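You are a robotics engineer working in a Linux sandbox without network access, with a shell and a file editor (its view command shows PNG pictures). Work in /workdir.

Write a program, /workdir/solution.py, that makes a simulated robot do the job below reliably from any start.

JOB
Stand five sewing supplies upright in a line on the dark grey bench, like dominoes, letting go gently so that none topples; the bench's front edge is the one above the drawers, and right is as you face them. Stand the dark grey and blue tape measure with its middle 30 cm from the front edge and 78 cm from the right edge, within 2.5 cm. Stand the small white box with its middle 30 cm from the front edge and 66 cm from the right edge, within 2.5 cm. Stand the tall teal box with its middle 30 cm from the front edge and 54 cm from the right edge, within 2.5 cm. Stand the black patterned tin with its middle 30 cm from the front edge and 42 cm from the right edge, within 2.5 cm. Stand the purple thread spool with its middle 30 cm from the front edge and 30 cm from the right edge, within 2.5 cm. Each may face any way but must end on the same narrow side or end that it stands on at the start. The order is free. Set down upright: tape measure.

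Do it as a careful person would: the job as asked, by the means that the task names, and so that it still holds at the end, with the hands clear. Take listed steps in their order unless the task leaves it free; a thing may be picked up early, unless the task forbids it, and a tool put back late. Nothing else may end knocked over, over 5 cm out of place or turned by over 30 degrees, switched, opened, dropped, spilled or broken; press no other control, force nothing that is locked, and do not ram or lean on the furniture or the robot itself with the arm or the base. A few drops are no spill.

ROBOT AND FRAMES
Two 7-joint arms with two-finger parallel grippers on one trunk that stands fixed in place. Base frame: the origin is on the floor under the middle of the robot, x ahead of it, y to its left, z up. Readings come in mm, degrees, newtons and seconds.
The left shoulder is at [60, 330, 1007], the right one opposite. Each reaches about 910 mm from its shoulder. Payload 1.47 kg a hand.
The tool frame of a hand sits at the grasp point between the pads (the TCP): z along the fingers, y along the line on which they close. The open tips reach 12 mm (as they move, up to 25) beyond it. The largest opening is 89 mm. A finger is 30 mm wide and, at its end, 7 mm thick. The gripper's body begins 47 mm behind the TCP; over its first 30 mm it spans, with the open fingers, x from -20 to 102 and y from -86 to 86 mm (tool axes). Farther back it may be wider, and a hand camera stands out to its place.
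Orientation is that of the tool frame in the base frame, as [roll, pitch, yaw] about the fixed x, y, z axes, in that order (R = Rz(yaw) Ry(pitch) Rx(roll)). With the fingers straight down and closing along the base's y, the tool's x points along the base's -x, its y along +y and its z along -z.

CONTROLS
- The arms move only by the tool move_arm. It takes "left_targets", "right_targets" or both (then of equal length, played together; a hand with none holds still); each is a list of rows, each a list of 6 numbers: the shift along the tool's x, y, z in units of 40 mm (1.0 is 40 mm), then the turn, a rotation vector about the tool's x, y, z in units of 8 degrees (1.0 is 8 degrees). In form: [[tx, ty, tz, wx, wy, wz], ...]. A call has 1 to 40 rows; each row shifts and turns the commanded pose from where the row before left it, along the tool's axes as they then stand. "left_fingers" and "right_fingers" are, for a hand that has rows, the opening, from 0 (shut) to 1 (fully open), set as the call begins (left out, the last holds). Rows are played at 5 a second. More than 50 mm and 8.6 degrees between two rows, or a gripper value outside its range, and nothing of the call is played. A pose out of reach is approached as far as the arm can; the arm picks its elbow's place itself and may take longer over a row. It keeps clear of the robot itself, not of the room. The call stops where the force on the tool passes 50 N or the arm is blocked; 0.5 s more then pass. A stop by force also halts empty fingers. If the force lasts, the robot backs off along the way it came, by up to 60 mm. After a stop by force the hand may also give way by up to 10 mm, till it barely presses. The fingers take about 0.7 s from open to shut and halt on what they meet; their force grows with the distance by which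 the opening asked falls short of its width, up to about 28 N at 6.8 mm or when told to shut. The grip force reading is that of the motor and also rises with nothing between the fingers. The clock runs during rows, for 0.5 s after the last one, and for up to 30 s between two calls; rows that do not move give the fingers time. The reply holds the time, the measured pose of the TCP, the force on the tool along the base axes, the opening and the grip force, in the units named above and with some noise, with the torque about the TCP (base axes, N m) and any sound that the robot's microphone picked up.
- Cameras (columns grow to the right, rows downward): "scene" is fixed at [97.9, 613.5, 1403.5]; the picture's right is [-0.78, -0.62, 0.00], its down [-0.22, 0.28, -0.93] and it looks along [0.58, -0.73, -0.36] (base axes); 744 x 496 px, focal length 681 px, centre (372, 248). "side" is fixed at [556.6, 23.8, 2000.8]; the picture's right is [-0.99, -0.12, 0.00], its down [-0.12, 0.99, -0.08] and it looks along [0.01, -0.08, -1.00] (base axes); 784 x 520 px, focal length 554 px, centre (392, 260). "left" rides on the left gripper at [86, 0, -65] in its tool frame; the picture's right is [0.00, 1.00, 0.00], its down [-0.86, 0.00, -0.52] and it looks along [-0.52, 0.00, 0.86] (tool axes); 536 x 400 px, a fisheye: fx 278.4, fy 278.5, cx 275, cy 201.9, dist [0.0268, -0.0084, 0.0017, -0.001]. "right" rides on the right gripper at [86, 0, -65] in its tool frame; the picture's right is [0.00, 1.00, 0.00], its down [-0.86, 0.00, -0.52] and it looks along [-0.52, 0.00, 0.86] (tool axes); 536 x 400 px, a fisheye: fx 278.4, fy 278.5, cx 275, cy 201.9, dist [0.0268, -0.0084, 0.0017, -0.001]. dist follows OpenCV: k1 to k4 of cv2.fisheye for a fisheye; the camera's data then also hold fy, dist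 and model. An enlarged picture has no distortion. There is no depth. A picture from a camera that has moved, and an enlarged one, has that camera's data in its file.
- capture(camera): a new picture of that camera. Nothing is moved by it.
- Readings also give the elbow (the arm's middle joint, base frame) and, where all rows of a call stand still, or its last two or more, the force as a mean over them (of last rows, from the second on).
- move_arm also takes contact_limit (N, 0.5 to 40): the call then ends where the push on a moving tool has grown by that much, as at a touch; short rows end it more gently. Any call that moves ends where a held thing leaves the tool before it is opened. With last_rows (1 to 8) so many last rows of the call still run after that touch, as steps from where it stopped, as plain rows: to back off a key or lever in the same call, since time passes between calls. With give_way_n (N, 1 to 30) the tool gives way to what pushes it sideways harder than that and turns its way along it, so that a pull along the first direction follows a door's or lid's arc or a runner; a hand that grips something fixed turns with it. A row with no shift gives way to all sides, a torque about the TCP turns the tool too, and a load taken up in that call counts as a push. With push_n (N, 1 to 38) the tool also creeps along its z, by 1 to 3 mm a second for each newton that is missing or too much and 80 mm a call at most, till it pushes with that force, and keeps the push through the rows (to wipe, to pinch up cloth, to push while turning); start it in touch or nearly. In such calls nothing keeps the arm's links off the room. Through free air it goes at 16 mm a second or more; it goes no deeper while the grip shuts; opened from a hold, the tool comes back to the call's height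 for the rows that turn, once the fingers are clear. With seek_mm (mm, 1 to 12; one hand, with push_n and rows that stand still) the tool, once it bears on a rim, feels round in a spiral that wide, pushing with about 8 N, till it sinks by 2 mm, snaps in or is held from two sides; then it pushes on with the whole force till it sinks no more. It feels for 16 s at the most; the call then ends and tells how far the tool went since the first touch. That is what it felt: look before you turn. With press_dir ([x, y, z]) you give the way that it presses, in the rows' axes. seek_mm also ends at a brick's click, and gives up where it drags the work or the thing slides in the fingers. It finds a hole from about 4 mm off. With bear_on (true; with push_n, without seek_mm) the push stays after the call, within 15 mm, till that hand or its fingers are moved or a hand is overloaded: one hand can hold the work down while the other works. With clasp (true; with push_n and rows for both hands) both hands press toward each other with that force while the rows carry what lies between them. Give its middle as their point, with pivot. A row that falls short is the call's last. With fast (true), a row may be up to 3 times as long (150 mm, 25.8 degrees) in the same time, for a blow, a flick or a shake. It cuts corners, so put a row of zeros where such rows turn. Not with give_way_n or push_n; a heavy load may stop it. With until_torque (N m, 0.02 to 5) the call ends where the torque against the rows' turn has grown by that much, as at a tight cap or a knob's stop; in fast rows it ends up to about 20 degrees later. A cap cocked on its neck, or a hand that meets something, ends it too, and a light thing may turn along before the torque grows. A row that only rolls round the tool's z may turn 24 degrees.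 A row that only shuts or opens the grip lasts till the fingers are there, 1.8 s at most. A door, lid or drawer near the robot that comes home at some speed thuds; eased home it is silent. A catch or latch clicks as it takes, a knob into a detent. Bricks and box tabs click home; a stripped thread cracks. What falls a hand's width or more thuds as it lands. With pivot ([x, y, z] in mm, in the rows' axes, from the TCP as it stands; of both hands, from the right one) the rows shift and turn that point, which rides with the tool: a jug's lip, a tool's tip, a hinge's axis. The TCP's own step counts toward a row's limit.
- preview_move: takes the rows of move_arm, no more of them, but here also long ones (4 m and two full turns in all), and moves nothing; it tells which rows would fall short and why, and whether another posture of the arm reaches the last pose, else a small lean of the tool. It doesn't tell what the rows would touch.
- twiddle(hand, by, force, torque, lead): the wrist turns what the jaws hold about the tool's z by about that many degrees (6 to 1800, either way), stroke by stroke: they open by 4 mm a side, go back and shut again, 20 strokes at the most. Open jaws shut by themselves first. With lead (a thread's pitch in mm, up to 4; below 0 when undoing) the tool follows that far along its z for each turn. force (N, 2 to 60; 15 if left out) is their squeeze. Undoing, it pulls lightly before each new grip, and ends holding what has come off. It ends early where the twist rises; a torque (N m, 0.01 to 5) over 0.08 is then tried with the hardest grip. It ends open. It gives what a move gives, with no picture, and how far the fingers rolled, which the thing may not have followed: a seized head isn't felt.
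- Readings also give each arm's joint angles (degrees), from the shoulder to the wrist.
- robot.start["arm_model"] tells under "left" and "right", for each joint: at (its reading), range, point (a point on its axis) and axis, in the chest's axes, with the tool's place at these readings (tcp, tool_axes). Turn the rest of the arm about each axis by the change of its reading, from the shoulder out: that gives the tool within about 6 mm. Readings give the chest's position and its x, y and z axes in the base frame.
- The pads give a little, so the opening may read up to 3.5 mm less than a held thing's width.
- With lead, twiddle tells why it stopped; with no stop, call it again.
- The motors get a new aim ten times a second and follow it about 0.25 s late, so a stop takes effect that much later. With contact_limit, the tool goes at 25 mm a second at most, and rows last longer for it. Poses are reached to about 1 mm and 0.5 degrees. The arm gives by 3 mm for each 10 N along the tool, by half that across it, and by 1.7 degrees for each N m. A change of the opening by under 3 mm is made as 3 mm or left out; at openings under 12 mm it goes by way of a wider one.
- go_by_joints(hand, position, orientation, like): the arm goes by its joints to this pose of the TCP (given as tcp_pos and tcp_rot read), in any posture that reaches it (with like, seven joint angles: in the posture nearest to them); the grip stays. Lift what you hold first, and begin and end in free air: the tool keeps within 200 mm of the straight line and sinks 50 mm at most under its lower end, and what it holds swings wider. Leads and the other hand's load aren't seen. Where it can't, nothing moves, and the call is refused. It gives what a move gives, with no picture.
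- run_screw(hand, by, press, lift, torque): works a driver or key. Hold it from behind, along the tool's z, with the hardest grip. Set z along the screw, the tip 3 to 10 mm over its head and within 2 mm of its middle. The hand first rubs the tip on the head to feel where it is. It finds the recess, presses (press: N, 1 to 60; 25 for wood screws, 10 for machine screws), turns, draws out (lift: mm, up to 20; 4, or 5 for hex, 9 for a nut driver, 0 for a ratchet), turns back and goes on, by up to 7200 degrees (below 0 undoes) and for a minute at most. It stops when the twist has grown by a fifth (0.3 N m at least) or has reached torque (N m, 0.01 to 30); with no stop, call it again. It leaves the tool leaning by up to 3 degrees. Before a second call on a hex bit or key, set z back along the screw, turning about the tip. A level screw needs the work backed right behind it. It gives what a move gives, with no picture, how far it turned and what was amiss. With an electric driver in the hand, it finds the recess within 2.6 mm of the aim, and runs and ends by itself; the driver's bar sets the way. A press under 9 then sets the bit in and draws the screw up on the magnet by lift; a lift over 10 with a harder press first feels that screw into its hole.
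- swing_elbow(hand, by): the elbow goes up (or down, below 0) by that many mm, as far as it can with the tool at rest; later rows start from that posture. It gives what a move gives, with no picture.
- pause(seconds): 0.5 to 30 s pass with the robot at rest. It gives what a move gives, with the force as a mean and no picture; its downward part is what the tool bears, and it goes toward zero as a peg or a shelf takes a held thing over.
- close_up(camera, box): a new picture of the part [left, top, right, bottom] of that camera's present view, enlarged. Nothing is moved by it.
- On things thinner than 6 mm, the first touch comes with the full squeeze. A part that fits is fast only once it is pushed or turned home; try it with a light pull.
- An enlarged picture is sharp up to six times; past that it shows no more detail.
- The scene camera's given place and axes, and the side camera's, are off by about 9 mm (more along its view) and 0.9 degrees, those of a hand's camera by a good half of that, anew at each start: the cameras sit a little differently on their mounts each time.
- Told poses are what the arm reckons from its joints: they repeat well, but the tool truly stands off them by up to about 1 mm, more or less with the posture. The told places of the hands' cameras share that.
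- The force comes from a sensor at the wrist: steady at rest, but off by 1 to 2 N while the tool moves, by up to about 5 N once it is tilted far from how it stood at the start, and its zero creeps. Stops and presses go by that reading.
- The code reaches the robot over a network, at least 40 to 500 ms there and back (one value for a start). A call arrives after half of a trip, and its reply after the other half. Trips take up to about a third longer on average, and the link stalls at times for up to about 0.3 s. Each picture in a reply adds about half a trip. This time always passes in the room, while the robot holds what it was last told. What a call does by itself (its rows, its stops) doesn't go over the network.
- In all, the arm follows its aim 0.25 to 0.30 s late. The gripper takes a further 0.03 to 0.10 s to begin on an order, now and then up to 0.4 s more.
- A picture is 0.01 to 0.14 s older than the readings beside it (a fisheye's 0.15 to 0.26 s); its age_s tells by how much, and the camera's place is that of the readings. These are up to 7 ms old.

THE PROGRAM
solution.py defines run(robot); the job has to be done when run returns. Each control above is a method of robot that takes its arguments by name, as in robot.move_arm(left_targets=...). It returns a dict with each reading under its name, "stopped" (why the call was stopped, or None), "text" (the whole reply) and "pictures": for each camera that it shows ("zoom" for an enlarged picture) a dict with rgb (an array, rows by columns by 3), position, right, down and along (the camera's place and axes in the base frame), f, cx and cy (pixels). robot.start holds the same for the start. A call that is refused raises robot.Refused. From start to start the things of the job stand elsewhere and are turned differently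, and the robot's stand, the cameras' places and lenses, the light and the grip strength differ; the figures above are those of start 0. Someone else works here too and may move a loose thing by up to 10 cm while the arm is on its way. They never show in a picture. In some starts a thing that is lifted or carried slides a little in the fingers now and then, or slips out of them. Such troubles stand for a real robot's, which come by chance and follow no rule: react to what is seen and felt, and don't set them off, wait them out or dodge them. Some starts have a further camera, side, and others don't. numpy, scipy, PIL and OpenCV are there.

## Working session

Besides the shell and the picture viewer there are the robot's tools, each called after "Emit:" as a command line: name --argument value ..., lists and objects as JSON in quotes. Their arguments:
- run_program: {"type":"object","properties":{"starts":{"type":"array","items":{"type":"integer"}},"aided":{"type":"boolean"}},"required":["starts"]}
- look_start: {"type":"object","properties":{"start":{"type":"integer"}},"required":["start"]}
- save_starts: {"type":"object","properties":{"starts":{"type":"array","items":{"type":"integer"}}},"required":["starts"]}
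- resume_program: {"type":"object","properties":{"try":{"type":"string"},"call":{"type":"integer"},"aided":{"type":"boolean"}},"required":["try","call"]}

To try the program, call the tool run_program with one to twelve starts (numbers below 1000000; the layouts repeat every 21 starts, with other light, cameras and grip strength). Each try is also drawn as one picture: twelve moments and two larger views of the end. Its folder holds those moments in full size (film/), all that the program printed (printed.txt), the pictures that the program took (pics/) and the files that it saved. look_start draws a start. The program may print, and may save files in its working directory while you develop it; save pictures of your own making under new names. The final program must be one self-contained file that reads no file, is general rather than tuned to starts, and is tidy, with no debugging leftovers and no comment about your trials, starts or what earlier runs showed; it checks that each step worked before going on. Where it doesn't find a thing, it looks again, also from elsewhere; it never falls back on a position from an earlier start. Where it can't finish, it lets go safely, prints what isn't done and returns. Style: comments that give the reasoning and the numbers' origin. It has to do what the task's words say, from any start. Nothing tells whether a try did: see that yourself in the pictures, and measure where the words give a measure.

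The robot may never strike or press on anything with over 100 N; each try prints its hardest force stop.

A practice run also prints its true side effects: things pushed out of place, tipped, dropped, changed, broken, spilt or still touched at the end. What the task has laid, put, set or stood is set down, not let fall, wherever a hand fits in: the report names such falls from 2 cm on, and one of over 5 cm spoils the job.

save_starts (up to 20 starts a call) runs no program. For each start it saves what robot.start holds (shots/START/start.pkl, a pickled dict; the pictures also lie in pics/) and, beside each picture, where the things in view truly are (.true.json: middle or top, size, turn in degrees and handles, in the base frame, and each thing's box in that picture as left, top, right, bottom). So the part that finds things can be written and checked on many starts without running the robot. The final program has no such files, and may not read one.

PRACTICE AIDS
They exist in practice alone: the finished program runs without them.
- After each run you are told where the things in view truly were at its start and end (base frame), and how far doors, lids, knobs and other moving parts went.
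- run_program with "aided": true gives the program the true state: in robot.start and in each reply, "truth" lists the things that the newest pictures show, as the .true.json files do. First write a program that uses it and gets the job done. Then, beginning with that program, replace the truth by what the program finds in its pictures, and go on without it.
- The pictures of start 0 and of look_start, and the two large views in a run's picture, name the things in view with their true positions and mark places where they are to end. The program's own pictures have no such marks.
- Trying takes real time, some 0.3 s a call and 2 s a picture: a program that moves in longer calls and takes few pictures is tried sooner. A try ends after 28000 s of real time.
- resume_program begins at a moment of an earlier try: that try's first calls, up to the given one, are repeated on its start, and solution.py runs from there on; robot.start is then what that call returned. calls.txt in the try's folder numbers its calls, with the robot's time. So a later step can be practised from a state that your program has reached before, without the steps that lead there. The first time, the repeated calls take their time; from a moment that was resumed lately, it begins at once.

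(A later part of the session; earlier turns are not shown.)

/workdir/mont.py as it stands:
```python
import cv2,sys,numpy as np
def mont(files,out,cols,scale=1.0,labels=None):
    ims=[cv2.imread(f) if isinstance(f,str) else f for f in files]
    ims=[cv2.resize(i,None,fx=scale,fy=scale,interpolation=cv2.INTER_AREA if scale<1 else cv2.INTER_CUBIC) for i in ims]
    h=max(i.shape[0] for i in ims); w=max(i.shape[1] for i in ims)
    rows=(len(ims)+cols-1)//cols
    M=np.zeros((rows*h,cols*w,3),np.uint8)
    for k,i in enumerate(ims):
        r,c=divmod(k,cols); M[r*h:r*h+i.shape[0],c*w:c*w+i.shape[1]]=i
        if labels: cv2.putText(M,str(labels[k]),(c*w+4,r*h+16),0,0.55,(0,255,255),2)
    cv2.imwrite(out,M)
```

```bash
cd /workdir; cat > grip.py <<'E'
import pickle,numpy as np,cv2
from scipy.spatial.transform import Rotation as Rot
from mont import mont
L=pickle.load(open('runs/005_start4/log.pkl','rb'))
ims=[]
for k in (0,1,2,4,5,6):
    r,z,_=L[k]
    p=np.array(r['right_tcp_pos']);R=Rot.from_euler('xyz',r['right_tcp_rot'],degrees=True).as_matrix()
    a,b=np.meshgrid(np.arange(-150,150,0.5),np.arange(-260,60,0.5))
    ax=R[:,0] if k in(0,6) else R[:,1]
    X=p+a[...,None]*ax+b[...,None]*R[:,2]-z['position']
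    u=z['cx']+z['f']*(X@z['right'])/(X@z['along']);v=z['cy']+z['f']*(X@z['down'])/(X@z['along'])
    im=cv2.remap(z['rgb'][...,::-1].copy(),u.astype('f4'),v.astype('f4'),cv2.INTER_CUBIC)
    im=(255*(im/255.)**0.7).astype('u1')
    o=im.copy()
    for g in range(-140,150,20):
        cv2.line(o,((g+150)*2,0),((g+150)*2,640),(0,255,0) if g else (0,0,255),1);cv2.putText(im,str(g),((g+150)*2-10,632),0,0.35,(0,255,255),1)
    for g in range(-260,60,20):
        cv2.line(o,(0,(g+260)*2),(600,(g+260)*2),(0,255,0) if g else (0,0,255),1);cv2.putText(im,str(g),(0,(g+260)*2),0,0.35,(0,255,255),1)
    ims.append(cv2.addWeighted(im,0.75,o,0.25,0))
mont(ims,'viz/a.png',3,1.0,[L[k][0]['right_width'] for k in (0,1,2,4,5,6)])
E
python3 grip.py
```

```text
(no output)
```

View /workdir/viz/a.png

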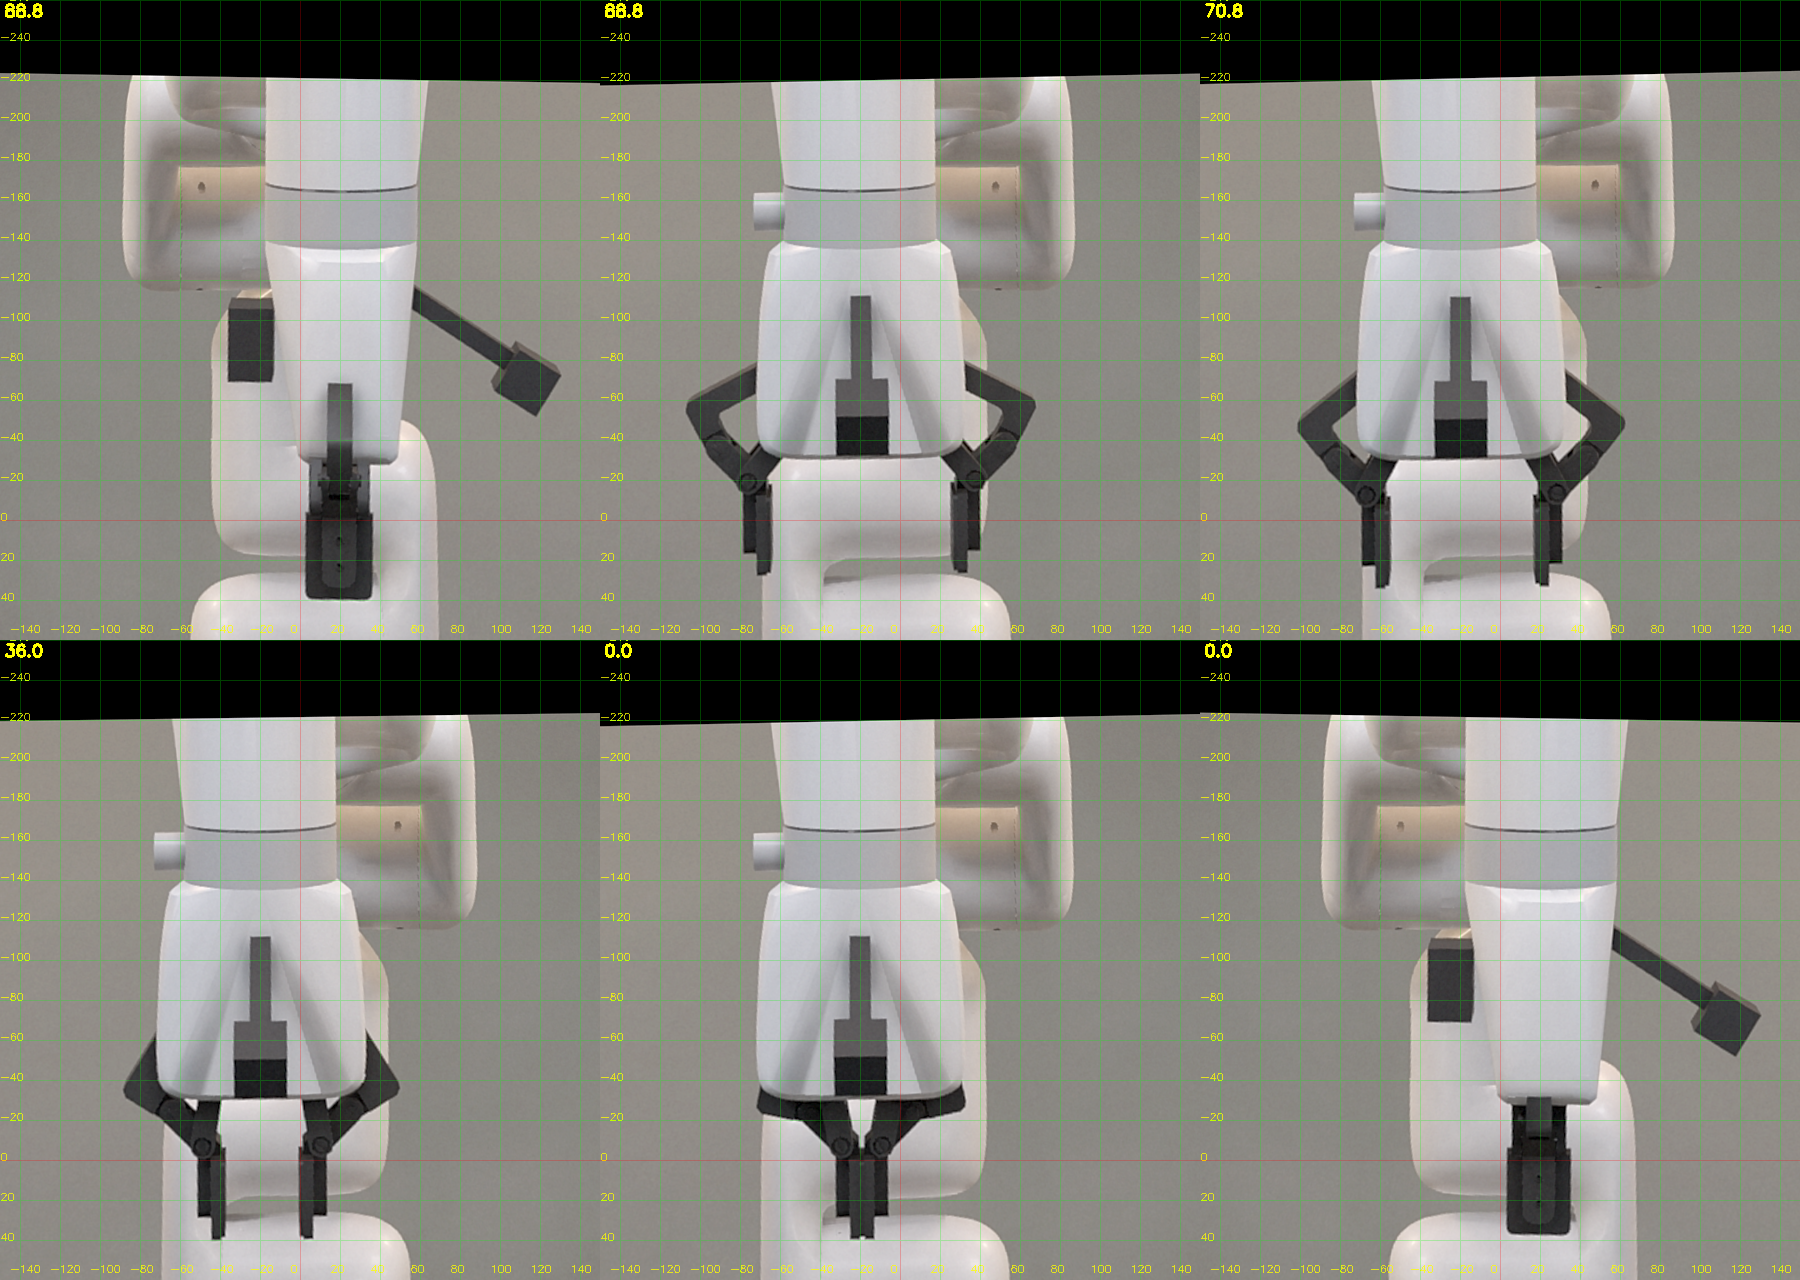

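```bash
cd /workdir
cat > solution.py <<'E'
import numpy as np, time, pickle
from scipy.spatial.transform import Rotation as Rot
def pose(r,h):
    return np.array(r[h+'_tcp_pos'],float), Rot.from_euler('xyz',r[h+'_tcp_rot'],degrees=True).as_matrix()
def orient(az,tilt):
    a,t=np.radians([az,tilt])
    f=np.array([np.cos(a),np.sin(a),0]); z=f*np.sin(t)+np.array([0,0,-np.cos(t)])
    x=f*np.cos(t)+np.array([0,0,np.sin(t)])
    return np.column_stack([x,np.cross(z,x),z])
def rows(p0,R0,p1,R1,step=35,turn=7.5):
    w=Rot.from_matrix(R0.T@R1).as_rotvec()
    n=int(max(1,np.ceil(np.linalg.norm(p1-p0)/step),np.ceil(np.degrees(np.linalg.norm(w))/turn)))
    out=[];R=R0
    for i in range(n):
        out.append([*(R.T@(p1-p0)/n/40),*(np.degrees(w)/n/8)]); R=R@Rot.from_rotvec(w/n).as_matrix()
    return [[float(v) for v in r] for r in out]
def run(robot):
    r=robot.start; log=[]
    cmd={h:pose(r,h) for h in('left','right')}
    def go(h,p,R,step=35,still=0,**k):
        nonlocal r
        p=np.array(p,float)
        r=robot.move_arm(**{h+'_targets':rows(*cmd[h],p,R,step)+[[0]*6]*still},**k)
        cmd[h]=(p,R); q,Q=pose(r,h)
        print(h,p,'err',(q-p).round(1),np.degrees(Rot.from_matrix(Q@R.T).as_rotvec()).round(2),'w',r[h+'_width'],r[h+'_finger_force'],'F',r[h+'_force'],r[h+'_ft_torque'],r[h+'_joint angles'],r['stopped'])
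        ex=[l for l in r['text'].split('\n') if not l.startswith(('left_','right_','chest','time','truth')) and 'joints allow' not in l]
        if ex: print('    ',ex)
    def T(n): return [t for t in r['truth'] if t['name']==n][0]
    go('left',[400,330,1230],orient(-90,10)); go('left',[520,280,1180],orient(0,30))
    for i in range(3): go('left',[520,280,1180],orient(0,30))
    R=orient(0,30); g=np.array([660,230,945+42.])
    go('left',g-100*R[:,2],R,left_fingers=0.7,still=2)
    robot.capture(camera='left')
    go('left',g,R,step=5,contact_limit=5)
    robot.capture(camera='left')
    go('left',g,R,left_fingers=0.0,still=4)
    robot.capture(camera='left');print(T('tape measure'))
    go('left',g+[0,0,15],R,step=5,still=3);print(T('tape measure'))
    g2=np.array([780,230,g[2]])
    go('left',g2+[0,0,15],R,step=12,still=3);print(T('tape measure'))
    robot.capture(camera='left')
    go('left',g2+[0,0,-5],R,step=1,contact_limit=3);print(T('tape measure'))
    cmd['left']=(pose(r,'left')[0],R)
    go('left',*cmd['left'],still=3)
    go('left',*cmd['left'],still=3,left_fingers=0.6);print(T('tape measure'))
    go('left',g2-100*R[:,2],R,step=12);print(T('tape measure'))
    robot.capture(camera='left')
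    for b in ([190,130,360,300],):
        robot.close_up(camera='left',box=b)
    go('left',[700,330,1080],orient(-90,20));robot.close_up(camera='left',box=[130,50,430,350])
    go('left',[700,330,1150],orient(0,30));
    go('left',[740,120,1150],orient(0,35));robot.close_up(camera='left',box=[30,50,330,350])
E
```

```text
(no output)
```

Emit:
run_program --starts '[0]' --aided true

```text
start 0: the program ran to its end; ended at 45 s after 25 calls; force stops 0; side effects: none; picture: runs/006_start0/film.png
truly, at the start (base frame, mm): tape measure middle [660.0, 230.0, 978.0], turned 0.0 degrees; bench top top [960.0, 90.0, 945.0], turned -90.0 degrees; chalk box middle [667.0, 84.0, 970.0], turned 0.0 degrees; pin box middle [620.0, -30.0, 1012.0], turned -90.0 degrees; button tin middle [620.0, -170.0, 1000.0], turned -90.0 degrees; thread spool middle [792.0, -400.0, 966.0], turned -108.0 degrees
truly, at the end (base frame, mm): tape measure middle [781.0, 229.0, 978.0], turned 0.0 degrees; bench top top [960.0, 90.0, 945.0], turned -90.0 degrees; chalk box middle [667.0, 84.0, 970.0], turned 0.0 degrees; pin box middle [620.0, -30.0, 1012.0], turned -90.0 degrees; button tin middle [620.0, -170.0, 1000.0], turned -90.0 degrees; thread spool middle [792.0, -400.0, 966.0], turned -108.0 degrees; hex key middle [800.0, 350.0, 947.0], turned -80.0 degrees; knurled clamp knob middle [1082.0, 3.0, 1021.0], turned to 0.0 degrees (shut 0.0, open 1584.0); left bench drawer middle [675.0, 374.0, 847.0], slid to 0.0 (shut 0.0, open 340.0); clamp bracket middle [1086.0, -1.0, 976.0], slid to 0.0 (shut -2.0, open 0.0); terry wiping pad middle [800.0, 490.0, 956.0]; ruler base middle [1122.0, 50.0, 987.0], turned 16.0 degrees; right bench drawer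 middle [675.0, -194.0, 847.0], slid to 0.0 (shut 0.0, open 340.0); stubby screwdriver middle [910.0, 480.0, 961.0], turned -75.0 degrees
truly, parts that move: left bench drawer slides from 0 (shut) to 340 (open) mm: 0 at the start, 0 to 0 on the way, 0 at the end; right bench drawer slides from 0 (shut) to 340 (open) mm: 0 at the start, 0 to 0 on the way, 0 at the end; knurled clamp knob turns from 0 (shut) to 1584 (open) degrees: 0 at the start, 0 to 0 on the way, 0 at the end; clamp bracket slides from -2 (shut) to 0 (open) mm: 0 at the start, 0 to 0 on the way, 0 at the end
-0.09 -0.1  -0.25] w 31.9 27.8 F [-0.1, -0.1, -2.7] [-0.01, -0.03, 0.03] [-3.3, 7.2, 14.1, 114.4, -13.7, 29.5, 20.3] None
{'name': 'tape measure', 'centre': [660.0, 230.0, 993.0], 'size': [72.0, 32.0, 67.0], 'yaw': 0.0, 'tilt': 0, 'foot_top_z': [960.0, 1027.0]}
left [ 780.  230. 1002.] err [-0.5 -0.3 -0.4] [-0.09 -0.1  -0.15] w 31.9 27.7 F [-0.4, -0.1, -2.8] [0.0, -0.08, 0.04] [-0.5, 30.4, 12.2, 81.9, -16.2, 39.1, 18.2] None
{'name': 'tape measure', 'centre': [780.0, 230.0, 993.0], 'size': [72.0, 32.0, 67.0], 'yaw': 0.0, 'tilt': 0, 'foot_top_z': [959.0, 1027.0]}
left [780. 230. 982.] err [ 0.4 -1.3  4.7] [-0.09 -0.2  -0.25] w 31.9 28.2 F [0.0, -0.1, -1.7] [-0.01, -0.08, 0.03] [-0.2, 31.2, 11.7, 83.1, -16.7, 37.1, 18.8] stopped in row 19 (left hand): the force on the tool changed by as much as was asked; the commanded pose now lies on the row's line, as far along as the tool got
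     ["stopped in row 19 (left hand): the force on the tool changed by as much as was asked; the commanded pose now lies on the row's line, as far along as the tool got"]
{'name': 'tape measure', 'centre': [781.0, 229.0, 979.0], 'size': [72.0, 32.0, 67.0], 'yaw': 0.0, 'tilt': 0, 'foot_top_z': [945.0, 1012.0]}
left [780.4 228.7 986.7] err [0.1 0.1 0.1] [-0.09 -0.1  -0.15] w 31.9 27.9 F [-0.3, 0.0, -2.6] [-0.01, -0.05, 0.04] [-0.2, 31.3, 11.7, 83.0, -16.7, 37.2, 18.8] None
left [780.4 228.7 986.7] err [-0.7  0.3  0. ] [-0.09 -0.1  -0.15] w 53.6 0.1 F [-0.6, -0.2, 0.0] [0.01, -0.09, 0.05] [-0.3, 31.1, 11.7, 83.3, -16.7, 37.1, 18.8] None
{'name': 'tape measure', 'centre': [781.0, 229.0, 978.0], 'size': [72.0, 32.0, 67.0], 'yaw': 0.0, 'tilt': 1, 'foot_top_z': [945.0, 1012.0]}
left [ 730.          230.         1073.60254038] err [-0.8 -0.1  0.4] [-0.09 -0.2  -0.15] w 53.6 0.1 F [-0.3, -0.1, -0.2] [0.0, -0.07, 0.04] [-1.8, 17.8, 13.6, 88.6, -12.8, 44.8, 16.7] None
{'name': 'tape measure', 'centre': [781.0, 229.0, 978.0], 'size': [72.0, 32.0, 67.0], 'yaw': 0.0, 'tilt': 1, 'foot_top_z': [945.0, 1012.0]}
left [ 700.  330. 1080.] err [-0.4  0.5  0.3] [-0.   -0.28 -0.2 ] w 53.6 0.0 F [-0.2, -0.1, -0.2] [0.01, -0.04, 0.01] [-17.5, 47.1, 28.1, 34.4, -0.2, 101.0, -88.0] None
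left [ 700.  330. 1150.] err [-0.5  1.1 -0.2] [-0.17 -0.3  -0.1 ] w 53.6 0.1 F [-0.3, -0.1, 0.1] [0.0, -0.04, 0.04] [-15.2, 9.9, 16.8, 87.1, -3.8, 53.2, 2.1] None
left [ 740.  120. 1150.] err [-0.9  0.4  1. ] [-0.16 -0.2  -0.02] w 53.6 0.1 F [-0.4, 0.0, 0.2] [-0.02, -0.05, 0.04] [7.4, 24.7, 18.1, 68.8, -23.9, 55.9, 29.7] None
```

```bash
cd /workdir; head -12 runs/006_start0/printed.txt | cut -c1-220; python3 -c "
from mont import mont
import glob
fs=sorted(glob.glob('runs/006_start0/pics/0*_*.png'))[4:]
print(fs)
mont(fs,'viz/a.png',3,1.1)
"
```

```text
left [ 400.  330. 1230.] err [ 0.  -0.1 -0.2] [0.1  0.1  0.18] w 88.7 0.0 F [-0.4, 0.0, 0.3] [0.0, -0.07, 0.02] [16.4, -18.9, -17.2, 91.4, 4.6, 106.8, -88.4] None
left [ 520.  280. 1180.] err [-0.5 -0.4 -0.2] [-0.  -0.2 -0.2] w 88.7 0.0 F [-0.3, -0.6, -0.2] [0.04, -0.07, 0.07] [-2.8, -24.7, 8.2, 117.3, 0.8, 57.0, 5.1] None
left [ 520.  280. 1180.] err [-0.4 -0.3 -0.3] [-0.09 -0.1  -0.15] w 88.7 0.0 F [-0.1, -0.2, -0.2] [0.0, -0.04, 0.05] [-2.8, -24.6, 8.2, 117.2, 0.9, 57.1, 5.2] None
left [ 520.  280. 1180.] err [-0.5 -0.3 -0.3] [-0.09 -0.1  -0.15] w 88.7 0.0 F [-0.1, -0.3, -0.2] [0.01, -0.05, 0.05] [-2.8, -24.6, 8.2, 117.2, 0.9, 57.1, 5.2] None
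left [ 520.  280. 1180.] err [-0.5 -0.3 -0.3] [-0.09 -0.1  -0.15] w 88.7 0.1 F [-0.2, -0.3, -0.2] [0.01, -0.05, 0.06] [-2.8, -24.6, 8.2, 117.2, 0.9, 57.1, 5.2] None
left [ 610.          230.         1073.60254038] err [-0.3 -0.4 -0.3] [-0.09 -0.1  -0.25] w 62.0 0.1 F [0.0, -0.1, 0.1] [0.0, -0.01, 0.04] [-3.4, -5.7, 14.8, 117.1, -6.7, 39.1, 15.7] None
left [660. 230. 987.] err [-0.1 -0.9  0.1] [-0.09 -0.2  -0.25] w 62.0 0.0 F [-0.3, -0.1, -0.1] [-0.01, -0.07, 0.04] [-3.1, 8.2, 13.8, 115.6, -14.9, 27.3, 21.4] None
left [660. 230. 987.] err [-0.4 -0.8 -0.1] [-0.  -0.2 -0.2] w 31.9 28.2 F [-0.4, 0.0, -0.1] [0.02, -0.09, 0.04] [-3.1, 8.2, 13.8, 115.7, -15.1, 27.3, 21.5] None
{'name': 'tape measure', 'centre': [660.0, 230.0, 978.0], 'size': [72.0, 32.0, 67.0], 'yaw': 0.0, 'tilt': 0, 'foot_top_z': [945.0, 1012.0]}
left [ 660.  230. 1002.] err [-0.5 -0.6 -0.2] [-0.09 -0.1  -0.25] w 31.9 27.8 F [-0.1, -0.1, -2.7] [-0.01, -0.03, 0.03] [-3.3, 7.2, 14.1, 114.4, -13.7, 29.5, 20.3] None
{'name': 'tape measure', 'centre': [660.0, 230.0, 993.0], 'size': [72.0, 32.0, 67.0], 'yaw': 0.0, 'tilt': 0, 'foot_top_z': [960.0, 1027.0]}
left [ 780.  230. 1002.] err [-0.5 -0.3 -0.4] [-0.09 -0.1  -0.15] w 31.9 27.7 F [-0.4, -0.1, -2.8] [0.0, -0.08, 0.04] [-0.5, 30.4, 12.2, 81.9, -16.2, 39.1, 18.2] None
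['runs/006_start0/pics/008_left.png', 'runs/006_start0/pics/011_left.png', 'runs/006_start0/pics/014_left.png', 'runs/006_start0/pics/018_left.png', 'runs/006_start0/pics/024_left.png', 'runs/006_start0/pics/025_zoom.png', 'runs/006_start0/pics/028_zoom.png', 'runs/006_start0/pics/032_zoom.png']
```

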